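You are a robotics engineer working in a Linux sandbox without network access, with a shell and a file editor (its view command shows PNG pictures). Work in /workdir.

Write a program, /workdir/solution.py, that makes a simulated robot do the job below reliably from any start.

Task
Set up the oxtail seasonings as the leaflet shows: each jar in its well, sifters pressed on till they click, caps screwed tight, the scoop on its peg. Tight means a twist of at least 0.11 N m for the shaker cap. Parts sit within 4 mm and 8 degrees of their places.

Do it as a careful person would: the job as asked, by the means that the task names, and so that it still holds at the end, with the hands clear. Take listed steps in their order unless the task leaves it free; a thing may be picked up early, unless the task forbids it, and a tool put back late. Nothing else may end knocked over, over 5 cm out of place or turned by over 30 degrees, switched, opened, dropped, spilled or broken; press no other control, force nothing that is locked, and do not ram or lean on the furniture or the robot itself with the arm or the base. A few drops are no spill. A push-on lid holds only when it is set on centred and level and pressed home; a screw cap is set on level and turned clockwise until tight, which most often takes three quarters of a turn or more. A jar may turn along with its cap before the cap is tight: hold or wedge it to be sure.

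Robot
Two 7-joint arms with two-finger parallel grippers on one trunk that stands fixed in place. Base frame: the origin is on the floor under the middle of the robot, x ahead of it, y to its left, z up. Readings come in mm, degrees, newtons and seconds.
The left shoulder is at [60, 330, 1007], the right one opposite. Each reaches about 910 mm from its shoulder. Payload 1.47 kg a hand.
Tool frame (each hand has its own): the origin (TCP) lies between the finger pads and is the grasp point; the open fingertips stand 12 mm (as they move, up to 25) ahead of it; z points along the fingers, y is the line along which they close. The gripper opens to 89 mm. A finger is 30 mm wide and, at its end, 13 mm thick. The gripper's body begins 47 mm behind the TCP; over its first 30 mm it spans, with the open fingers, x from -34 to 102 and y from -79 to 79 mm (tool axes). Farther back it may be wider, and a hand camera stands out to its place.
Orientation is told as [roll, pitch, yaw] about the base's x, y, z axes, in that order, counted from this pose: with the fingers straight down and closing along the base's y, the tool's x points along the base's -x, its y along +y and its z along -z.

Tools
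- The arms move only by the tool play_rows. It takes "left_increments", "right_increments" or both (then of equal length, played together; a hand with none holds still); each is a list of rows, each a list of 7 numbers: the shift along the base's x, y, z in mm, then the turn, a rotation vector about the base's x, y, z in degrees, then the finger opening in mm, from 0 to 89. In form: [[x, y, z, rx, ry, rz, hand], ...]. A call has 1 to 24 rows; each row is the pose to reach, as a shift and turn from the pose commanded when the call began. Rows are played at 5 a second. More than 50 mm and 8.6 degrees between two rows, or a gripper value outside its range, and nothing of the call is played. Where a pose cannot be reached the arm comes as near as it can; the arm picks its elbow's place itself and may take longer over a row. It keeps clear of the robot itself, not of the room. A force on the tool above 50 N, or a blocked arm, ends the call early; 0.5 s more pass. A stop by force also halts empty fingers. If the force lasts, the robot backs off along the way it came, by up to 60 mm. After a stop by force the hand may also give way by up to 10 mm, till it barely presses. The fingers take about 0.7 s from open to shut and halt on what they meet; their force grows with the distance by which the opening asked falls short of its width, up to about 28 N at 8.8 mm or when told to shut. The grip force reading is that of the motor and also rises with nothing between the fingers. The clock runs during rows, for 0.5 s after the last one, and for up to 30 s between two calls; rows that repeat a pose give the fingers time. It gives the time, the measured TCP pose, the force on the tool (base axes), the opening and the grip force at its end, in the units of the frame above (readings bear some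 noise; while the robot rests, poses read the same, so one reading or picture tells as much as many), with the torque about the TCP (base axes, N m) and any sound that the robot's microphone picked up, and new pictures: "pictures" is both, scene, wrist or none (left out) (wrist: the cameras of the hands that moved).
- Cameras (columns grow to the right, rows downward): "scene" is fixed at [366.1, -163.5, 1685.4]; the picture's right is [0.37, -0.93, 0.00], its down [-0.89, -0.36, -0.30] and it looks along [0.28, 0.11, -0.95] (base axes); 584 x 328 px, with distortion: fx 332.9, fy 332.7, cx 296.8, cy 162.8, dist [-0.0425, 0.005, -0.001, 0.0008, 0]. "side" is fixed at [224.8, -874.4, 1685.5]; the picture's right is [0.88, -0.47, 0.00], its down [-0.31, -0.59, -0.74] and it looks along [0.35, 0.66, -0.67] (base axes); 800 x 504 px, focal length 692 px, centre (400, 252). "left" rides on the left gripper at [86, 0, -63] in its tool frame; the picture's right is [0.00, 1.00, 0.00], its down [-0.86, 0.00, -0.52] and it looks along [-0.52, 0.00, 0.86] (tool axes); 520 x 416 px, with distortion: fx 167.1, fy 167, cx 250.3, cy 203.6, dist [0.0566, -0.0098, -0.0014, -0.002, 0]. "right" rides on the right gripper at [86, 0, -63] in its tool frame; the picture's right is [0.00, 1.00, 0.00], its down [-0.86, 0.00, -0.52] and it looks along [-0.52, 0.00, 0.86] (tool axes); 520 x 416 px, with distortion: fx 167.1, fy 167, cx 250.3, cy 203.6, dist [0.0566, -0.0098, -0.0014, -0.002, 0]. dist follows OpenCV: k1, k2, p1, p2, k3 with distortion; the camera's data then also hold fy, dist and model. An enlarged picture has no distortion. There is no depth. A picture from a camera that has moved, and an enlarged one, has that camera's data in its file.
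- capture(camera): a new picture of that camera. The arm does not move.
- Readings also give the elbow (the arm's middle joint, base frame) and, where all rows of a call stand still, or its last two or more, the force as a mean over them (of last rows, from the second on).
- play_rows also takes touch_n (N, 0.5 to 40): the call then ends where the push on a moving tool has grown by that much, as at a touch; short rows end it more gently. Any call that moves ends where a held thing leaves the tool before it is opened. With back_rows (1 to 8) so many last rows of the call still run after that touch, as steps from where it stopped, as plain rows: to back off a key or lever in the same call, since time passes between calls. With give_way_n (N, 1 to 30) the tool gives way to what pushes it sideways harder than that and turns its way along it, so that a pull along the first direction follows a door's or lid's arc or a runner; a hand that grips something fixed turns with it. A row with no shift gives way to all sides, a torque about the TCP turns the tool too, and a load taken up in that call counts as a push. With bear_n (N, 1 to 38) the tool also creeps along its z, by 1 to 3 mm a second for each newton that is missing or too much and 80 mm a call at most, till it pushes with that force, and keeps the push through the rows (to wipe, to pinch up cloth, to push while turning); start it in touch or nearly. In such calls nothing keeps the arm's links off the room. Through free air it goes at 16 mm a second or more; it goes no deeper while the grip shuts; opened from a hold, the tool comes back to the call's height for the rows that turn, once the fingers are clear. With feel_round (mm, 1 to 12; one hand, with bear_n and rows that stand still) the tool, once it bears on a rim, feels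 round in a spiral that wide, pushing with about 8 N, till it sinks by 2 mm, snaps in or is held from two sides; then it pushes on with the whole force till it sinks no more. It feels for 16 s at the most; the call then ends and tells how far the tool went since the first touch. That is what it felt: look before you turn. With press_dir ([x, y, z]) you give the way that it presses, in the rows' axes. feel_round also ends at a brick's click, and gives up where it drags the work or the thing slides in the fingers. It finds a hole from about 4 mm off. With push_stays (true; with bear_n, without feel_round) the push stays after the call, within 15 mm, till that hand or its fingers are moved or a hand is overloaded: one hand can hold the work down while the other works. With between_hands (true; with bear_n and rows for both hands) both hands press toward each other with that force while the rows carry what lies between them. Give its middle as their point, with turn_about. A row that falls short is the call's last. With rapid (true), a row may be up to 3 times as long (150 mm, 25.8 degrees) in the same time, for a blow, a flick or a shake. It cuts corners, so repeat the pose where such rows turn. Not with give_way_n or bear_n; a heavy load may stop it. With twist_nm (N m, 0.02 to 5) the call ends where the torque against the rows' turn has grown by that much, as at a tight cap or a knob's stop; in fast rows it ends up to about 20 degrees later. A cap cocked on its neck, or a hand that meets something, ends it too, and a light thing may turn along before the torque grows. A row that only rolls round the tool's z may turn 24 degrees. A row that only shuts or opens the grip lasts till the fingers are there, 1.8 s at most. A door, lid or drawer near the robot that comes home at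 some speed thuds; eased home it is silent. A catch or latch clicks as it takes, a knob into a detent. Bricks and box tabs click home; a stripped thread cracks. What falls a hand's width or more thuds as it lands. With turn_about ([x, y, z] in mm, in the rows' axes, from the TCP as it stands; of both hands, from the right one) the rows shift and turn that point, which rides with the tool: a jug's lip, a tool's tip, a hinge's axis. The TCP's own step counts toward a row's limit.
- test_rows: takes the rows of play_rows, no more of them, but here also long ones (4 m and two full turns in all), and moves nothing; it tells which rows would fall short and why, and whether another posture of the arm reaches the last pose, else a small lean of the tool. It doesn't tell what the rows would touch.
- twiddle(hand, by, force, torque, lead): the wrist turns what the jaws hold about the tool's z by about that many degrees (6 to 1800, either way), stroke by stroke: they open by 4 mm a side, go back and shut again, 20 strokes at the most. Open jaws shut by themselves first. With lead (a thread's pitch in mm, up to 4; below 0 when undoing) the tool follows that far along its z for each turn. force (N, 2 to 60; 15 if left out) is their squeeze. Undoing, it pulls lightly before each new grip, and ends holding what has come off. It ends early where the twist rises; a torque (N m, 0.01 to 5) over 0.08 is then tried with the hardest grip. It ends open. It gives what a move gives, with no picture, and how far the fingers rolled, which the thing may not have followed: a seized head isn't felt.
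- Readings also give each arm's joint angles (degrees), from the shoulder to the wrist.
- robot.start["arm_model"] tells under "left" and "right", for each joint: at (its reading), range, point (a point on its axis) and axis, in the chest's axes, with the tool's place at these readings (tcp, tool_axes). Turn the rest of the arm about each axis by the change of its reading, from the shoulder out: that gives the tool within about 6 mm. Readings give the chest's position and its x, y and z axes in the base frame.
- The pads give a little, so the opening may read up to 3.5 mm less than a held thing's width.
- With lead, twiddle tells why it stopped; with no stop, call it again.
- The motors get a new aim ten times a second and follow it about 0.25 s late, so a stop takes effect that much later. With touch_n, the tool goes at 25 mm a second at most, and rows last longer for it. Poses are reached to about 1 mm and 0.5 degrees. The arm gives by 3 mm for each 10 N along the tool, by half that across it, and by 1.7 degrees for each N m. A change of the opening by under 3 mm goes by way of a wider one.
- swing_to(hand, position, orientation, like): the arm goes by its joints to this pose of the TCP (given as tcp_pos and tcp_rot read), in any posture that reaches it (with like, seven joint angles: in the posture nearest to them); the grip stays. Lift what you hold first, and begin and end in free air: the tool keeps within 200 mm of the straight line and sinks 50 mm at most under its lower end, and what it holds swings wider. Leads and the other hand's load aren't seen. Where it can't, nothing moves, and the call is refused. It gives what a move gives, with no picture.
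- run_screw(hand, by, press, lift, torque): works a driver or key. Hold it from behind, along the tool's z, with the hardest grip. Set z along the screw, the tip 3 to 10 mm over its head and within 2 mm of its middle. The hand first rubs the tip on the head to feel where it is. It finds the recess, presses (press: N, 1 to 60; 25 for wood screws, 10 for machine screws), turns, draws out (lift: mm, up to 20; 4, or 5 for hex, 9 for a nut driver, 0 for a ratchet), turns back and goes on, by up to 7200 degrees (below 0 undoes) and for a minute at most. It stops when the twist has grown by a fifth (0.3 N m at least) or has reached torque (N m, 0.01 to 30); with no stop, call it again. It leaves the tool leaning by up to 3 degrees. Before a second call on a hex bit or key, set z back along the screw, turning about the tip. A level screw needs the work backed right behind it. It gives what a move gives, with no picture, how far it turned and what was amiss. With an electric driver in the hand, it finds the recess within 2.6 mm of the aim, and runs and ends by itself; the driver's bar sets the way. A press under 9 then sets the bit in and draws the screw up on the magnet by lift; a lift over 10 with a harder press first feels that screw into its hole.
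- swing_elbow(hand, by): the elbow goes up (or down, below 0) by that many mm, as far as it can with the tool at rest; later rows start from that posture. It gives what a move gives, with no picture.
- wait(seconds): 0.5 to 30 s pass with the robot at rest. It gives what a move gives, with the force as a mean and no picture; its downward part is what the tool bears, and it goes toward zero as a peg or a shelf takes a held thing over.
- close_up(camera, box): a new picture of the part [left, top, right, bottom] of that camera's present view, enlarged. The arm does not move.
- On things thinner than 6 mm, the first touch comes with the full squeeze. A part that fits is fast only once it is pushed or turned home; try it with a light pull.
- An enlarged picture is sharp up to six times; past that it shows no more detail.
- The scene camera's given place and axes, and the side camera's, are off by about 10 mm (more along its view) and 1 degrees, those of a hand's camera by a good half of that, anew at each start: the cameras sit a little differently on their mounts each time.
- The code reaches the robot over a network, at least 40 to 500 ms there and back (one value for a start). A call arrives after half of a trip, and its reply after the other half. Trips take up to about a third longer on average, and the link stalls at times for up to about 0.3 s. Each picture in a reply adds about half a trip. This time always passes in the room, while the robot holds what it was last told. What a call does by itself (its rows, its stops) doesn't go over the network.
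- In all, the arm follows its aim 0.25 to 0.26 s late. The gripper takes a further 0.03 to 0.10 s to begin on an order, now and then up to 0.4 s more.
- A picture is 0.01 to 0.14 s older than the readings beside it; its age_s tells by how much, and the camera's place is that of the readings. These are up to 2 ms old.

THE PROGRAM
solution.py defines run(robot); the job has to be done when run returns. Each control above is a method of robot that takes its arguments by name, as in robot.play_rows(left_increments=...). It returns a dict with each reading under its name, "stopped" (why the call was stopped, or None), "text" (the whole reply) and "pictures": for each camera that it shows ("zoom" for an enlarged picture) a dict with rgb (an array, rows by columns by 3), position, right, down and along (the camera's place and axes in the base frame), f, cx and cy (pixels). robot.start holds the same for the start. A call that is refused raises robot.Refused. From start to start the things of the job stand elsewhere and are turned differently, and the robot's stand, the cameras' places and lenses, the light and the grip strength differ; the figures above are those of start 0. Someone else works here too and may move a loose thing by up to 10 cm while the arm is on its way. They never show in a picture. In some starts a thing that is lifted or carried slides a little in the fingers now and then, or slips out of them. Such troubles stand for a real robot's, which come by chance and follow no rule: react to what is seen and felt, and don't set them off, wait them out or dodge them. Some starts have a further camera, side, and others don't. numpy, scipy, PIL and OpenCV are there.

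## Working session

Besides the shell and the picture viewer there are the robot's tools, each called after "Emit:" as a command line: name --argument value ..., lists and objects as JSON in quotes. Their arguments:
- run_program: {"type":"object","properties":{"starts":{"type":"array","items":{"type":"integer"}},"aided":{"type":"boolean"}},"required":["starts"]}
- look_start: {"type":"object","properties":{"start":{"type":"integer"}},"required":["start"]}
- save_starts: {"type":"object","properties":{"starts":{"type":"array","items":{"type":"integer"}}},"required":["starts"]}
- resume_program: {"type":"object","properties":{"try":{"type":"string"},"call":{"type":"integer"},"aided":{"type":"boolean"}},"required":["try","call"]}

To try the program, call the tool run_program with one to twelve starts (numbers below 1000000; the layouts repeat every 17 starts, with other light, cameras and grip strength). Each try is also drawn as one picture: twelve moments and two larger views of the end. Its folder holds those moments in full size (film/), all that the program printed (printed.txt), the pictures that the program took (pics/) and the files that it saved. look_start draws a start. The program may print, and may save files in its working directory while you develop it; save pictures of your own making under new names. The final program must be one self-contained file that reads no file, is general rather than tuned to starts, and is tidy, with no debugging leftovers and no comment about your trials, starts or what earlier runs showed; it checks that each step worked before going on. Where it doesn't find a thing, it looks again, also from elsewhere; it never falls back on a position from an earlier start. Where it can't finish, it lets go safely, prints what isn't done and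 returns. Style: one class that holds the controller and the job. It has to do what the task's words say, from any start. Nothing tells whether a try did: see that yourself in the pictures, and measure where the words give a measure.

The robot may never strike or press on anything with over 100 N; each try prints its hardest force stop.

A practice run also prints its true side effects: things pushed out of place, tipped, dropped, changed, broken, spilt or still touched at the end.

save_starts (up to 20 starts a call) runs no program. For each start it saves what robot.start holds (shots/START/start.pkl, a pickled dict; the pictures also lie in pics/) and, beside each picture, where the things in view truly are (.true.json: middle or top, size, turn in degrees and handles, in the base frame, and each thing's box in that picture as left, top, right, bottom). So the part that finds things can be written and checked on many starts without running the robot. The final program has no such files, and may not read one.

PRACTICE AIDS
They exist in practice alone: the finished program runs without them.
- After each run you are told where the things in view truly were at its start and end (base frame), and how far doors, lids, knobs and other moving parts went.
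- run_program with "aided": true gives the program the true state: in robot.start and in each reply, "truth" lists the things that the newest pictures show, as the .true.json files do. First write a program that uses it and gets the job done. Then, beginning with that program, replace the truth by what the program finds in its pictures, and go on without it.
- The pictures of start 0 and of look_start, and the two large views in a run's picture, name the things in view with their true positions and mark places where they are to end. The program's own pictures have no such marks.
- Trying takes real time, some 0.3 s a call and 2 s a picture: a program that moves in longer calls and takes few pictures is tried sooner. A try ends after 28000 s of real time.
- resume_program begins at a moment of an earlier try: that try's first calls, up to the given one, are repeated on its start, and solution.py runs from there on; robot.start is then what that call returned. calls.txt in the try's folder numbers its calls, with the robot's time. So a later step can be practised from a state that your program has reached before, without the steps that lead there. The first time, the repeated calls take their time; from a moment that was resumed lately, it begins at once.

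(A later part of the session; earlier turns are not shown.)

```bash
cd /workdir; cat src/c_edges.py src/d_detect.py
```

```text
# ---------------------------------------------------------------- fitting wire models to pictures

ENOUGH_EDGES = 0.5


def project(view, points):
    """Pixels of points given in the frame that view['pose'] (the camera's pose) is told in."""
    local = (points - view['pose'][:3, 3]) @ view['pose'][:3, :3]
    return local[..., :2] / np.maximum(local[..., 2:], 1e-3) * view['f'] + view['centre']


def sample(image, pixels):
    flat = pixels.reshape(-1, pixels.shape[-2], 2).astype(np.float32)
    parts = [cv2.remap(image, chunk, None, cv2.INTER_LINEAR, borderMode=cv2.BORDER_REPLICATE)
             for chunk in np.array_split(flat, len(flat) // 30000 + 1)]
    return np.concatenate(parts).reshape(pixels.shape[:-1] + image.shape[2:])


def in_picture(view, pixels, margin=3.0):
    size = np.array(view['rgb'].shape[1::-1])
    return np.all((pixels > margin) & (pixels < size - 1 - margin), axis=-1)


def hidden(eye, points, pose, boxes):
    """Which points are behind one of the boxes, rows of (low corner, high corner) in the given pose."""
    back = inverse(pose)
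    eye, ray = carry(back, eye), carry(back, points) - carry(back, eye)
    ray = np.where(np.abs(ray) < 1e-9, 1e-9, ray)
    mask = np.zeros(points.shape[:-1], bool)
    for low, high in boxes:
        a, b = (low - eye) / ray, (high - eye) / ray
        enter, leave = np.minimum(a, b).max(-1), np.maximum(a, b).min(-1)
        mask |= (enter < leave) & (enter < 1) & (leave > 0)
    return mask


def visible_edges(view, model, pose):
    """Points and directions, in the model's frame, of the edges that the camera can see."""
    eye = carry(inverse(pose), view['pose'][:3, 3])
    edges = model['edges']
    for (x, y), radius, low, high in model.get('tubes', ()):
        away = np.hypot(eye[0] - x, eye[1] - y)
        if away > 1.5 * radius:
            for side in (-1, 1):
                angle = np.arctan2(eye[1] - y, eye[0] - x) + side * np.arccos(radius / away)
                foot = np.array([x + radius * np.cos(angle), y + radius * np.sin(angle), 0])
                edges = np.concatenate([edges, line(foot + low * Z, foot + high * Z, unit(eye - foot), step=2.5)])
    sight = unit(eye - edges[:, 0])
    facing = np.maximum((sight * edges[:, 2]).sum(1), (sight * edges[:, 3]).sum(1)) > 0.12
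    points = carry(pose, edges[:, 0])
    keep = facing & in_picture(view, project(view, points))
    for place, boxes in [(pose, model.get('solids', ()))] + view['screens']:
        keep &= ~hidden(view['pose'][:3, 3], points, place, boxes)
    return edges[keep, 0], edges[keep, 1]


def pixels_per_mm(view, point):
    return view['f'][0] / max((point - view['pose'][:3, 3]) @ view['pose'][:3, 2], 1.0)


def edge_scores(view, model, pose, offsets, blur):
    """How well the pose, shifted by each of the offsets, lays the model's edges on the picture's, from 0 to 1."""
    middle = frame(offsets[len(offsets) // 2]) @ pose
    points, along = visible_edges(view, model, middle)
    if len(points) < 12:
        return np.zeros(len(offsets))
    pick = np.linspace(0, len(points) - 1, min(len(points), 160)).astype(int)
    points, along = points[pick], along[pick]
    sigma = max(0.8, blur * pixels_per_mm(view, middle[:3, 3]))
    key = round(np.log2(sigma) * 3)
    if key not in view['fields']:
        smooth = cv2.GaussianBlur(view['tone'], (0, 0), sigma)
        gx, gy = (cv2.Sobel(smooth, cv2.CV_32F, *order) * (sigma / 8) for order in ((1, 0), (0, 1)))
        view['fields'][key] = [np.float32(product.sum(2)) for product in (gx * gx, gx * gy, gy * gy)]
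    local = carry(inverse(view['pose']) @ pose, points).astype(np.float32)
    x, y, z = local.T[:, None] + (offsets @ view['pose'][:3, :3]).astype(np.float32).T[..., None]
    (fx, fy), (cx, cy) = view['f'].tolist(), view['centre'].tolist()
    xx, xy, yy = (cv2.remap(field, x / z * fx + cx, y / z * fy + cy, cv2.INTER_LINEAR) for field in view['fields'][key])
    tangent = unit(project(view, carry(middle, points + along)) - project(view, carry(middle, points)))
    tx, ty = tangent.astype(np.float32).T
    across = np.maximum(xx * (ty * ty) - xy * (2 * tx * ty) + yy * (tx * tx), 0)
    strength = np.maximum(np.sqrt(across) - np.sqrt(np.maximum(xx + yy - across, 0)), 0)
    return (strength / (strength + 0.05)).mean(1)


def match_edges(view, model, pose, reach):
    """For each visible edge point, the picture's edge within reach (mm) across it."""
    points, along = visible_edges(view, model, pose)
    if len(points) == 0:
        return points, np.zeros((0, 2)), np.zeros(0), 0
    pixels = project(view, carry(pose, points))
    tangent = unit(project(view, carry(pose, points + along)) - pixels)
    normal = tangent[:, ::-1] * (-1, 1)
    span = max(2.0, reach * pixels_per_mm(view, carry(pose, points.mean(0))))
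    steps = np.arange(-np.ceil(span) - 1.5, np.ceil(span) + 1.6, 0.5)
    grid = (pixels[:, None, None] + steps[:, None, None] * normal[:, None, None]
            + np.arange(-2.0, 2.1)[:, None] * tangent[:, None, None])
    profile = sample(view['smooth'], grid).mean(2)
    slope = np.linalg.norm(profile[:, 2:] - profile[:, :-2], axis=2) / (profile.mean((1, 2))[:, None] + 30)
    offsets = steps[2:-2]
    before, here, after = slope[:, :-2], slope[:, 1:-1], slope[:, 2:]
    peaks = (here >= before) & (here > after) & (here > 0.025)
    merit = peaks * np.sqrt(here) * np.exp(-(offsets / span) ** 2)
    best, rows = merit.argmax(1), np.arange(len(points))
    a, b, c = before[rows, best], here[rows, best], after[rows, best]
    found = merit[rows, best] > 0
    offset = offsets[best] + 0.25 * (c - a) / np.maximum(2 * b - a - c, 1e-9)
    level = (pixels * normal).sum(1) + offset
    return points[found], normal[found], level[found], len(points)


def refine(model, arrange, start, spread, reaches=(3.0, 2.0, 1.2, 0.8, 0.8)):
    """Fits parameters to edges. arrange(parameters) lists (view, model's pose) pairs; spread is the prior.

    Returns the parameters and, for each view, the share of the visible edge points that were met.
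    """
    start, spread = np.asarray(start, float), np.asarray(spread, float)
    values = start

    def misses(trial):
        return [((project(view, carry(pose, points)) * normal).sum(1) - level) / noise
                for (view, pose), (points, normal, level, _), noise in zip(arrange(trial), matches, noises)]

    for reach in reaches:
        matches = [match_edges(view, model, pose, reach) for view, pose in arrange(values)]
        noises = [max(0.5, 0.25 * reach * pixels_per_mm(view, pose[:3, 3])) for view, pose in arrange(values)]
        values = least_squares(
            lambda trial: np.concatenate([np.sign(m) * np.sqrt(np.log1p(m * m)) for m in misses(trial)]
                                         + [(trial - start) / spread]),
            values, x_scale=spread, max_nfev=12).x
    return values, [float((np.abs(m) < 2).sum() / max(match[3], 12)) for m, match in zip(misses(values), matches)]


def tones(rgb):
    """Log brightness, log red over green and log green over blue."""
    red, green, blue = np.moveaxis(np.log(rgb + 20), -1, 0)
    return np.stack([(red + green + blue) / 3, red - green, green - blue], -1)


def camera_pose(picture):
    pose = frame(picture['position'])
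    axes = np.column_stack([picture['right'], picture['down'], picture['along']])
    pose[:3, :3] = Rotation.from_matrix(axes).as_matrix()
    return pose


def lens_matrix(picture):
    return np.array([[picture['f'], 0, picture['cx'] - 0.5],
                     [0, picture.get('fy', picture['f']), picture['cy'] - 0.5], [0, 0, 1]])


def picture_part(picture, centre, radius):
    """The box of a picture that shows a ball, given in the camera's axes."""
    rim = centre + radius * np.array([X, -X, Y, -Y])
    rim[:, :2] = np.clip(rim[:, :2] / np.maximum(rim[:, 2:], 1.0), -1.5, 1.5)
    rim[:, 2] = 1.0
    pixels = cv2.projectPoints(rim, np.zeros(3), np.zeros(3), lens_matrix(picture),
                               np.array(picture.get('dist', np.zeros(5)), float))[0][:, 0]
    size = np.array(picture['rgb'].shape[1::-1])
    low = np.clip(pixels.min(0), 0, size - 40)
    return [int(v) for v in (*low, *np.clip(pixels.max(0), low + 40, size))]


def make_view(picture, pose, screens=(), gains=1.0):
    """A picture without distortion, ready for fitting. Screens are (pose, boxes) that stand in its way."""
    rgb, lens = picture['rgb'].astype(np.float32) * gains, lens_matrix(picture)
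    if picture.get('dist') is not None:
        maps = cv2.initUndistortRectifyMap(lens, np.array(picture['dist'], float), None, lens, rgb.shape[1::-1],
                                           cv2.CV_32FC1)
        rgb = cv2.remap(rgb, *maps, cv2.INTER_LINEAR, borderMode=cv2.BORDER_REPLICATE)
    smooth = cv2.GaussianBlur(rgb, (0, 0), 0.7)
    return dict(rgb=rgb, smooth=smooth, tone=tones(smooth) * np.float32([1, 2, 1.4]), fields={},
                screens=list(screens), pose=pose, f=lens.diagonal()[:2], centre=lens[:2, 2])


def search(view, model, seeds, offsets, blur, keep=3):
    """The best few of the seed poses, each shifted by whichever of the offsets suits it, and unlike one another."""
    found = []
    for seed in seeds:
        scores = edge_scores(view, model, seed, offsets, blur)
        for _ in range(keep):
            best = scores.argmax()
            found.append((scores[best], frame(offsets[best]) @ seed))
            scores = np.where(np.linalg.norm(offsets - offsets[best], axis=1) < 3 * blur, 0, scores)
    kept = []
    for _, pose in sorted(found, key=lambda item: -item[0]):
        if len(kept) < keep and all(np.linalg.norm(pose[:3, 3] - other[:3, 3]) > 3 * blur
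                                    or np.linalg.norm(turn_between(pose, other)) > 12 for other in kept):
            kept.append(pose)
    return kept


def grid(step, *halves):
    """Offsets along x, y and z, centred on zero."""
    return np.array(list(itertools.product(*[np.arange(-(half // step), half // step + 0.5) * step
                                             for half in halves])))


def nudged(pose, change):
    """The pose, shifted by the first three numbers and turned about its own origin by the rest, in the base frame."""
    return frame(pose[:3, 3] + change[:3], change[3:]) @ frame(-pose[:3, 3]) @ pose


def polish(views, model, poses, spread, reaches=(3.0, 2.0, 1.2, 0.8, 0.8)):
    """Refines each pose within spread (shifts and turns); gives the poses, each with its share of edges."""
    results = []
    for pose in poses:
        values, shares = refine(model, lambda v: [(view, nudged(pose, v)) for view in views], np.zeros(6), spread,
                                reaches)
        results.append((nudged(pose, values), np.mean(shares)))
    return sorted(results, key=lambda result: -result[1])


def turned_over(kind, pose):
    return pose @ shift(z=2 * MIDDLE[kind]) @ frame(rotvec=180 * X)


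def support(views, model, fit):
    """By how many the edge points that a fit meets outnumber those that it misses."""
    pose, share = fit
    return (2 * share - 1) * sum(len(visible_edges(view, model, pose)[0]) for view in views)


def fit_standing(view, kind, guess, reach, swing, lift=1e-3):
    """Pose of a thing within reach (mm) and swing (degrees about the upright) of a guess, and its share of edges."""
    model = MODELS[kind]
    turn_step = {'jar': 7.5, 'scoop': 2.0, 'rack': 1.5}.get(kind)
    swing = min(swing, (model['period'] or 0) / 2)
    yaws = grid(turn_step, swing)[:, 0] if turn_step else [0]
    step = max(1.2, reach / 22)
    seeds = search(view, model, [nudged(guess, (0, 0, 0, 0, 0, yaw)) for yaw in yaws], grid(step, reach, reach, 0),
                   0.75 * step)
    spread = (4, 4, lift, 1e-3, 1e-3, 6 if turn_step else 1e-3)
    return polish([view], model, seeds + [guess], spread, (2.0, 1.2, 0.8, 0.8))[0]


def fit_held(view, kind, in_hand):
    """Pose, in the tool's frame, of a thing that may have slid between the pads, and its share of edges."""
    model, tool = MODELS[kind], view['tool']
    offsets = grid(1.5, 13.5, 0, 18) @ tool[:3, :3].T

    def placed(values):
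        return tool @ frame(values[:3], values[3:]) @ in_hand

    def slid(angle):
        turned = tool @ shift(z=15) @ frame(rotvec=angle * Y) @ shift(z=-15) @ in_hand
        change = inverse(tool) @ search(view, model, [turned], offsets, 1.0, 1)[0] @ inverse(in_hand)
        values, (share,) = refine(model, lambda v: [(view, placed(v))], np.r_[change[:3, 3], angle * Y],
                                  (3, 0.5, 3, 1, 5, 1), (1.5, 1.0, 0.6, 0.6))
        return placed(values), share

    kept = polish([view], model, [tool @ in_hand], (2, 2, 0.3, 0.3, 0.3, 0.3), (2.0, 1.2, 0.8, 0.6, 0.6))[0]
    moved = max(map(slid, grid(4.0, 28)[:, 0]), key=lambda fit: support([view], model, fit))
    pose, share = moved if support([view], model, (moved[0], moved[1] - 0.1)) > support([view], model, kept) else kept
    return inverse(tool) @ pose, share


def fit_fallen(views, kind, middles, step, table):
    """Pose of a thing that lies any way up with its middle near one of these points, and its share of edges."""
    model, (yaw_step, tips) = FALLEN_MODELS[kind], ATTITUDES[kind]

    def best_of(poses, offsets, blur):
        scores = np.array([sum(edge_scores(dict(view, screens=[]), model, pose, offsets, blur) for view in views)
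                           for pose in poses])
        pose, offset = np.unravel_index(scores.argmax(), scores.shape)
        return scores.max(), frame(offsets[offset]) @ poses[pose]

    def attitudes(tip):
        span = (model['period'] or yaw_step) if tip % 180 == 0 else 360
        return [frame(rotvec=yaw * Z) @ frame(rotvec=tip * X) @ shift(z=-MIDDLE[kind])
                for yaw in np.arange(0, span, yaw_step)]

    def leaning(pose, leans):
        return [pose @ frame(MIDDLE[kind] * Z, lean * X) @ shift(z=-MIDDLE[kind]) for lean in leans]

    def merit(fit):
        sunk = table - carry(fit[0], model['edges'][:, 0])[:, 2].min()
        return support(views, model, (fit[0], fit[1] - 0.1 * max(sunk - 2, 0)))

    seeds = sorted((best_of(attitudes(tip), middles, 0.58 * step) for tip in tips), key=lambda seed: -seed[0])
    seeds = [pose for _, pose in seeds[:7]]
    if kind == 'jar':
        standing, lying = sorted(seeds, key=tilt_of)
        groups = [[standing]] + [leaning(pose, leans) for pose in (lying, turned_over(kind, lying))
                                 for leans in ((-40, -32, -24, -16), (-8, 0, 8), (16, 24, 32, 40))]
        seeds = [best_of(group, grid(2.5, 15, 15, 15), 1.5)[1] for group in groups]
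    else:
        seeds += [turned_over(kind, pose) for pose in seeds[:3]]
    pose, share = max(polish(views, model, seeds, (5, 5, 5, 10, 10, 10)), key=merit)
    lean = np.degrees(np.cross(pose[:3, 2], Z * np.sign(pose[2, 2])))
    if np.linalg.norm(lean) < (1.5 if kind == 'scoop' else 5):
        pose = nudged(pose @ shift(z=MIDDLE[kind]), (0, 0, 0, *lean)) @ shift(z=-MIDDLE[kind])
    return pose, share


# ---------------------------------------------------------------- spotting things on the table by their colour

CELL = 3.0
MAP_X, MAP_Y = np.arange(450.0, 1000.0, CELL), np.arange(-600.0, 600.0, CELL)


def disc(low, high):
    return lambda x, y: (np.hypot(x, y) >= low) & (np.hypot(x, y) < high)


def near_scoop(low, high):
    def mask(x, y):
        gap = np.minimum(np.hypot(x - np.clip(x, -35, 62), y) - 7.5, np.hypot(x - BOWL_X, y) - 18)
        return (gap >= low) & (gap < high)
    return mask


def rack_top(x, y):
    return (np.abs(y) < 76) & (x > -54) & (x < -18) | (np.abs(y) < 12) & (x > 0) & (x < 56)


def near_rack(x, y):
    gap = np.maximum(np.abs(x) - 61, np.abs(y) - 82)
    return (gap > 4) & (gap < 26)


# For each look: its tones less those of the table's wood, their spread, the height at which to look for it,
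# its inside, its surroundings and the turns to try.
LOOKS = {
    'rack': ((0.27, -0.07, 0.05), (0.14, 0.035, 0.045), 14, rack_top, near_rack, range(-40, 41, 5)),
    'curry': ((0.07, 0.07, 0.5), (0.22, 0.08, 0.16), 75, disc(0, 15), disc(45, 60), [0]),
    'allspice': ((-0.56, 0.0, -0.1), (0.18, 0.08, 0.06), 70, disc(0, 17), disc(45, 60), [0]),
    'sifter': ((0.49, -0.22, -0.24), (0.18, 0.06, 0.06), 8, disc(0, 16), disc(24, 36), [0]),
    'red': ((-0.08, 0.62, -0.28), (0.25, 0.28, 0.1), 20, disc(0, 19), disc(31, 42), [0]),
    'green': ((-0.14, -0.62, 0.04), (0.25, 0.18, 0.1), 20, disc(0, 19), disc(31, 42), [0]),
    'scoop': ((-0.7, -0.22, -0.26), (0.4, 0.08, 0.07), 11, near_scoop(-20, -2), near_scoop(6, 16), range(0, 360, 8)),
}
WOOD_SPREAD = (0.22, 0.04, 0.055)
PLATE_COLOUR = (1.23, 1.0, 0.69)


def map_points(height):
    return np.stack(np.meshgrid(MAP_X, MAP_Y, [height], indexing='ij'), -1)[:, :, 0]


def table_map(view, height):
    """The picture's tones on a level plane, less those of the wood, and where the camera sees that plane."""
    points = map_points(height)
    pixels = project(view, points)
    seen = in_picture(view, pixels, 1.0)
    for place, boxes in view['screens']:
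        seen &= ~hidden(view['pose'][:3, 3], points, place, boxes)
    tone = tones(sample(view['rgb'], pixels))
    middle = seen & (np.abs(points[..., 0] - 690) < 170) & (np.abs(points[..., 1]) < 350)
    wood = np.median(tone[middle], axis=0) if middle.any() else np.zeros(3)
    return np.where(seen[..., None], tone - wood, 0).astype(np.float32), seen


def likeness(tone, middle, spread):
    return np.exp(-0.5 * (((tone - middle) / spread) ** 2).sum(-1)).astype(np.float32)


def mean_within(field, shape, yaw, half=120.0):
    """At each cell, the field's mean over a shape that lies there."""
    x, y = np.meshgrid(*[np.arange(-half, half + 1, CELL)] * 2, indexing='ij')
    cos, sin = np.cos(np.radians(yaw)), np.sin(np.radians(yaw))
    kernel = shape(x * cos + y * sin, y * cos - x * sin).astype(np.float32)
    return cv2.filter2D(field, -1, kernel / kernel.sum())


def spot(view, look, table, barred, count=4):
    """Likely poses of a thing, the best first. barred(points) tells where it cannot be."""
    middle, spread, height, inside, outside, yaws = LOOKS[look]
    tone, seen = table_map(view, table + height)
    own, wood = likeness(tone, middle, spread), likeness(tone, 0, WOOD_SPREAD)
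    if look != 'rack':
        wood = np.maximum(wood, likeness(tone, *LOOKS['rack'][:2]))
    own, wood = seen * own / (own + wood + 0.05), wood / (own + wood + 0.01)
    scores = np.array([mean_within(own, inside, yaw) * mean_within(wood, outside, yaw) for yaw in yaws])
    points = map_points(table + height)
    best = np.where(barred(points), 0, scores.max(0))
    poses = []
    while len(poses) < count and best.max() > 0.1:
        i, j = np.unravel_index(best.argmax(), best.shape)
        poses.append(upright((MAP_X[i], MAP_Y[j], table), yaws[scores[:, i, j].argmax()]))
        best[np.linalg.norm(points - points[i, j], axis=-1) < 36] = 0
    return poses


def clutter_gaps(view, table, known):
    """For each cell, the distance to the nearest place that is neither bare wood nor one of the known obstacles."""
    tone, seen = table_map(view, table + 10)
    odd = (np.abs(tone[..., 1]) > 0.12) | (np.abs(tone[..., 2]) > 0.14) | ~seen
    for pose, lumps in known:
        odd &= ~hidden(view['pose'][:3, 3], map_points(table), pose, bounds(lumps, 6.0))
    odd = cv2.morphologyEx(odd.astype(np.uint8), cv2.MORPH_OPEN, np.ones((5, 5), np.uint8))
    return cv2.distanceTransform(1 - odd, cv2.DIST_L2, 5) * CELL


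def at_cells(field, points):
    return field[np.clip(np.searchsorted(MAP_X, points[:, 0]), 0, len(MAP_X) - 1),
                 np.clip(np.searchsorted(MAP_Y, points[:, 1]), 0, len(MAP_Y) - 1)]


def colour_gains(views, rack):
    """Factors for red, green and blue that give the rack's plate its own colour in these views."""
    points = carry(rack, grid(6.0, 16, 70, 0) + (-34, 0, PLATE_TOP))
    seen = np.median(np.concatenate([sample(view['smooth'], project(view, points)) for view in views]), axis=0)
    return np.float32(PLATE_COLOUR) * seen[1] / seen


# For each look: a circle on its top (centre, radius) and the limits of its two colour tones there.
HUES = {
    'curry': ((0, 0, 92.3), 9, (0.05, 0.48), (0.7, 3)), 'allspice': ((0, 0, 92.3), 9, (0.06, -0.08), (0.6, 0.45)),
    'red': ((0, 0, 23), 15, (0.33, -0.3), (3, 0.4)), 'green': ((0, 0, 23), 15, (-3, -0.2), (-0.1, 0.8)),
    'sifter': ((0, 0, 9), 15, (-0.2, -0.2), (0.2, 0.25)), 'scoop': ((35, 0, 12), 5, (-0.2, -0.2), (0.2, 0.2)),
}


def has_hue(view, look, pose):
    centre, radius, low, high = HUES[look]
    centres = [np.array(centre)]
    if look in WELLS and tilt_of(pose) > 45:
        centres = [87 * Z, 22 * Z + 21 * unit(carry(inverse(pose), view['pose'][:3, 3]) * (1, 1, 0))]
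    pixels = project(view, carry(pose, [ring(centre, radius, 24)[:, 0] for centre in centres]))
    hues = np.median(tones(sample(view['smooth'], pixels)), axis=1)[:, 1:]
    return bool(np.all((hues > low) & (hues < high), axis=1).any())


def find_leaflet(view, table):
    """Pose of the middle of the leaflet's foot, x pointing behind it; None if no such white board shows."""
    tone, _ = table_map(view, table)
    white = np.clip(tone @ np.float32((0.3, -1, -1)), 0, 0.5) * (tone[..., 1] > -0.6)

    def strip(side, yaw):
        mean, square = (mean_within(power, lambda x, y: (np.abs(y) < 210) & (np.abs(x - 6.5 * side) < 6.4), yaw, 222.0)
                        for power in (white, white ** 2))
        return side * mean - 0.5 * np.sqrt(np.maximum(square - mean ** 2, 0))

    yaws = np.arange(-24, 25, 1.5)
    scores = np.array([strip(1, yaw) + strip(-1, yaw) for yaw in yaws])
    scores[:, MAP_X < 760] = 0
    turn, i, j = np.unravel_index(scores.argmax(), scores.shape)
    return upright((MAP_X[i], MAP_Y[j], table), yaws[turn]) if scores.max() > 0.1 else None
```

```bash
cd /workdir; cat src/e_plan.py src/f_room.py
```

```text
# ---------------------------------------------------------------- the arm's reach and the hand's shape

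SIDES = {'left': 1, 'right': -1}
OTHER = {'left': 'right', 'right': 'left'}
FINGERS_DOWN = frame(rotvec=(0, 180, 0))
WRIST_BACK, WRIST_OFFSET, WRIST_RADIUS, STRETCH = 247.0, 76.0, 76.0, 634.0
TWIST_RANGE = (8.0, 340.0)
OPEN = 89.0
BODY = [box((-22, -48, -55), (22, 48, -47)), box((-27, -52, -100), (27, 52, -55)),
        box((-37, -50, -190), (37, 50, -100)), box((-7, -84, -95), (7, 84, -47)),
        box((-54, -20, -127), (-27, 20, -78))]
CAMERA_BODY = [box((72, -14, -90), (104, 14, -54)), box((37, -6, -130), (75, 6, -88))]


def tool_pose(position, spin=0.0, pitch=0.0, roll=0.0):
    """A positive pitch points the fingers away from the camera's side; the pads stay upright unless it rolls."""
    pose = frame(position)
    pose[:3, :3] = Rotation.from_euler('ZYX', (spin, -pitch, roll), degrees=True).as_matrix()
    return pose @ FINGERS_DOWN


def tool_angles(pose):
    spin, pitch, roll = Rotation.from_matrix((pose @ FINGERS_DOWN)[:3, :3]).as_euler('ZYX', degrees=True)
    return np.array([spin, -pitch, roll])


def wrist(shoulder, pose):
    """Where the forearm ends for this tool pose."""
    return carry(pose, WRIST_OFFSET * unit(carry(inverse(pose), shoulder) * (1, 1, 0)) - WRIST_BACK * Z)


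def stretch(shoulder, pose):
    return np.linalg.norm(wrist(shoulder, pose) - shoulder)


def twist(shoulder, pose):
    """Angle of the last joint, counted from its stop where the hand's camera faces the shoulder."""
    x, y, _ = carry(inverse(pose), shoulder)
    return np.sign(shoulder[1]) * heading((x, y)) % 360


def reachable(shoulder, pose):
    return stretch(shoulder, pose) < STRETCH and TWIST_RANGE[0] < twist(shoulder, pose) < TWIST_RANGE[1]


def within_reach(shoulder, pose):
    """The pose, drawn level toward the shoulder as far as the arm needs."""
    for _ in range(4):
        excess = stretch(shoulder, pose) - STRETCH
        if excess > 0:
            pose = frame(unit((shoulder - pose[:3, 3]) * (1, 1, 0)) * excess) @ pose
    return pose


def tip_depth(opening):
    """How far the fingertips stand ahead of the TCP."""
    return np.sqrt(55.0 ** 2 - (opening / 2 - 9) ** 2) - 30


def finger_boxes(opening):
    tip, gap = tip_depth(opening), opening / 2
    one = [box((-15, gap, tip - 38), (15, gap + 7, tip)), box((-10, gap, tip - 52), (10, gap + 13, tip - 8)),
           box((-10, gap, tip - 72), (10, gap + 29, tip - 48))]
    return one + [np.sort(part * (1, -1, 1), axis=0) for part in one]


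def skin(boxes, pitch):
    """Points spread over the faces of boxes."""
    points = []
    for low, high in boxes:
        grid = np.array(list(itertools.product(*[np.linspace(a, b, int((b - a) / pitch) + 2)
                                                 for a, b in zip(low, high)])))
        points.append(grid[(np.isclose(grid, low) | np.isclose(grid, high)).any(1)])
    return np.concatenate(points)


BODY_SKIN = skin(BODY + CAMERA_BODY, 13.0)


@functools.lru_cache(None)
def hand_skin(opening):
    return np.concatenate([skin(finger_boxes(opening), 9.0), BODY_SKIN])


# ---------------------------------------------------------------- what the hand must keep clear of
# A lump is a box (low corner, high corner) swollen sideways by a radius.

def lump(low, high, radius=0.0):
    return np.array(low, float), np.array(high, float), radius


def post(x, y, radius, height):
    return lump((x, y, 0), (x, y, height), radius)


LUMPS = {
    'rack': [lump((-61.2, -82.1, 0), (61, 82.1, PLATE_TOP - 5)), lump((-7.1, -82.1, 0), (61, 82.1, BLOCK_TOP - 3)),
             lump((-10.5, -104, 0), (12.3, 104, 5)), post(*PEG, 3, 25), lump((-53.2, -13, 0), (-27.4, -7, 10))],
    'jar': [lump((-21, -21, 0), (21, 21, 82), 2), post(0, 0, 19, JAR_HEIGHT)],
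    'sifter': [post(0, 0, 19, SIFTER_HEIGHT)],
    'cap': [post(0, 0, 23, CAP_HEIGHT)],
    'scoop': [lump((-35, -7.5, 0), (69.4, 7.5, HANDLE_HEIGHT)), post(BOWL_X, 0, 18, 18)],
    'leaflet': [lump((0, -212, 0), (140, 212, 300))],
}
# What a fallen thing may rest on, in the rack's frame.
FLOORS = [lump((-900, -900, -90), (900, 900, 0)), lump((-61.2, -82.1, 0), (61, 82.1, PLATE_TOP)),
          lump((-7.1, -82.1, 0), (61, 82.1, BLOCK_TOP))]


def bounds(lumps, margin=0.0):
    return [box(low - (radius, radius, 0) - margin, high + (radius, radius, 0) + margin) for low, high, radius in lumps]


def lump_distance(points, lumps):
    nearest = np.full(len(points), np.inf)
    for low, high, radius in lumps:
        x, y, z = np.maximum(low - points, points - high).T
        level = np.hypot(np.maximum(x, 0), np.maximum(y, 0)) + np.minimum(np.maximum(x, y), 0) - radius
        nearest = np.minimum(nearest, np.hypot(np.maximum(level, 0), np.maximum(z, 0))
                             + np.minimum(np.maximum(level, z), 0))
    return nearest


def clearance(points, obstacles, enough=40.0):
    """Least distance from the points to obstacles, given as (pose, lumps); no more than enough."""
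    least = enough
    for pose, lumps in obstacles:
        local = carry(inverse(pose), points)
        boxes = np.array(bounds(lumps, least))
        local = local[((local > boxes[:, 0].min(0)) & (local < boxes[:, 1].max(0))).all(1)]
        if len(local):
            least = min(least, lump_distance(local, lumps).min())
    return least


def wrist_room(shoulder, pose, obstacles):
    """Clearance of the wrist and the forearm's end from all obstacles that are lower than they."""
    end = wrist(shoulder, pose)
    points = np.array([end, end + 60 * unit(shoulder - end)])
    low = [(place, lumps) for place, lumps in obstacles if lumps is not LUMPS['leaflet']]
    return clearance(points, low, WRIST_RADIUS + 20) - WRIST_RADIUS if end[2] < shoulder[2] else 20.0


def lump_skin(lumps):
    points = []
    for low, high, radius in lumps:
        rim = ring(0 * Z, radius, 12 if radius > 3 else 1)[:, 0]
        points.append((skin([(low, high)], 10.0)[:, None] + rim).reshape(-1, 3))
    return np.unique(np.concatenate(points), axis=0)


# ---------------------------------------------------------------- ways to take hold

WIDTHS = {'jar': 46.0, 'sifter': 38.0, 'cap': 46.0, 'scoop': 15.0}
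BOWL_WIDTH = 36.0
PITCHES = (0, -5, 5, -10, 10, -15, 15, -20, 20, -25, 25, -30, -35, -40, -45, -50)
# Turns that lay a thing on its top or side, each with how far below its middle its grips then count from.
OVERTURNS = {'jar': [(90 * Y, 54), (-90 * Y, 54)], 'scoop': [(90 * X, 6), (180 * X, 6), (-90 * X, 6)],
             'sifter': [(180 * X, 4.5), (90 * Y, 10), (-90 * Y, 10)],
             'cap': [(180 * X, 11.5), (90 * Y, 13), (-90 * Y, 13)]}


def low_grip(width, pitch, floor, rise, along=0.0, spin=0.0):
    """A grip near the fingertips. Their lowest corner is floor above the thing's foot, and the pads
    meet the upright through the given place at most rise above that."""
    sine = np.sin(np.radians(pitch))
    x = np.sign(sine) * max(15 - rise / max(abs(sine), 1e-6), 0)
    height = floor + 15 * abs(sine) - x * sine
    return tool_pose((along, 0, height), spin, pitch) @ shift(-x, 0, -tip_depth(width))


def grips(kind, pitch):
    """Tool poses, in the thing's own frame, with which it can be put in its place; each with a cost."""
    if kind == 'jar':
        return [(0, tool_pose((0, 0, 68), 0, pitch))]
    if kind == 'sifter':
        return [(0, low_grip(WIDTHS[kind], pitch, 1.3, 2.0))]
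    if kind == 'cap':
        return [(0, low_grip(WIDTHS[kind], pitch, 4.0, 5.0))]
    return [(cost + (spin == 0) * 2, low_grip(WIDTHS[kind], pitch, 3.0, 2.5, along, spin))
            for cost, along in ((0, -12.5), (2, 32)) for spin in (180, 0)]


def makeshift_grips(kind, pitch, tilt):
    """All grips that serve to move a thing aside, also when it lies on its top or side."""
    found = grips(kind, pitch)
    if kind == 'scoop' and 4 < tilt < 30:
        found += [(8 + abs(roll) / 2, frame(rotvec=roll * X) @ low_grip(WIDTHS[kind], pitch, 5.0, 1.0, along, spin))
                  for roll in (0, 8, -8, 16, -16, 24, -24) for along in (-12.5, 10, 32, 50) for spin in (180, 0)]
    elif MODELS[kind]['period'] is None:
        found += [(8 + abs(roll), frame(rotvec=roll * X) @ low_grip(WIDTHS[kind], pitch, MIDDLE[kind], 1.0))
                  for roll in (0, 4, -4)]
    if tilt > 30:
        found += [(cost + 3, frame(MIDDLE[kind] * Z, turn) @ shift(z=-depth) @ grip)
                  for turn, depth in OVERTURNS[kind] for cost, grip in found]
        if kind == 'jar':
            # It is stood up most easily with the fingers pointing toward its foot and the camera on that side.
            found = [(cost + np.clip(70 * (grip[2, 2] + 0.76), 0, 25) + 20 * (grip[2, 0] > 0.3), grip)
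                     for cost, grip in found]
    elif kind == 'scoop':
        found += [(3 + abs(skew) / 12, low_grip(BOWL_WIDTH, pitch, 3.0, 4.0, BOWL_X, spin + skew))
                  for spin in (180, 0) for skew in (0, -12, 12, -24, 24)]
    return found


def squared(grip):
    """The grip once the pads have turned the thing square to themselves."""
    closing = grip[:3, 1]
    level = closing * ((1, 1, 0) if abs(closing[2]) < 0.7 else Z)
    return frame(rotvec=Rotation.align_vectors([level], [closing])[0].as_rotvec(degrees=True)) @ grip


def width_at(kind, grip):
    """How wide a thing is between the pads of this grip."""
    return BOWL_WIDTH if kind == 'scoop' and carry(grip, 24 * Z)[0] < -32 else WIDTHS[kind]


def alike(kind, pose):
    """The poses in which a thing of this kind lies just as in the given one."""
    period = MODELS[kind]['period'] or 15.0
    return [pose @ upright((0, 0, 0), yaw) for yaw in np.arange(0, 360, period)]


def awkwardness(shoulder, poses):
    """How near the arm comes to the end of its reach or of its last joint; infinite if it would pass one."""
    if not all(reachable(shoulder, pose) for pose in poses):
        return np.inf
    spare = STRETCH - max(stretch(shoulder, pose) for pose in poses)
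    return max(0, 12 - spare) / 2 + max(0, abs(twist(shoulder, poses[0]) - 180) - 110) / 12


def hanging(pose):
    """The pose with the fingers turned straight down, the shortest way."""
    turn = Rotation.align_vectors([-Z], [pose[:3, 2]])[0].as_rotvec(degrees=True)
    return nudged(pose, (0, 0, 0, *turn))


def blend(start, end, share):
    pose = frame(rotvec=turn_between(start, end) * share) @ start
    pose[:3, 3] = start[:3, 3] + (end[:3, 3] - start[:3, 3]) * share
    return pose


def steps(start, end, stride, turn=6.0):
    """Poses from just after start up to end, at most stride (mm) and turn (degrees) apart."""
    count = int(max(np.linalg.norm(end[:3, 3] - start[:3, 3]) / stride,
                    np.linalg.norm(turn_between(start, end)) / turn) - 1e-6) + 1
    return [blend(start, end, k / count) for k in range(1, count + 1)]


def arch(shoulder, start, goal, spin, height, back, stride, sag=None, nearest=0.0):
    """A way that rises to a height and draws back, crosses over while it spins by so much, and comes down.

    sag(pose) tells how much lower than a pose it should cross there; it draws back no farther than x = nearest.
    """
    angles = tool_angles(start)
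    change = np.r_[spin, (tool_angles(goal) - angles)[1:]]
    first, last = (np.array([np.clip(nearest, x - back, x), y, height]) for x, y in (start[:2, 3], goal[:2, 3]))
    count = int(max(np.linalg.norm(last - first) / stride, np.linalg.norm(change) / 6.0)) + 1
    over = [within_reach(shoulder, tool_pose(first + (last - first) * k / count, *(angles + change * k / count)))
            for k in range(count + 1)]
    if sag:
        most = np.array([min(sag(over[0]), height - start[2, 3])] + [sag(pose) for pose in over[1:-1]]
                        + [min(sag(over[-1]), height - goal[2, 3])])
        over = [shift(z=-(most + 45 * np.abs(np.arange(count + 1) - k)).min()) @ pose for k, pose in enumerate(over)]
    corners = [start] + over + [goal]
    return [pose for a, b in zip(corners, corners[1:]) if not np.allclose(a, b, atol=1e-3)
            for pose in steps(a, b, 1.2 * stride, 6.5)]
```

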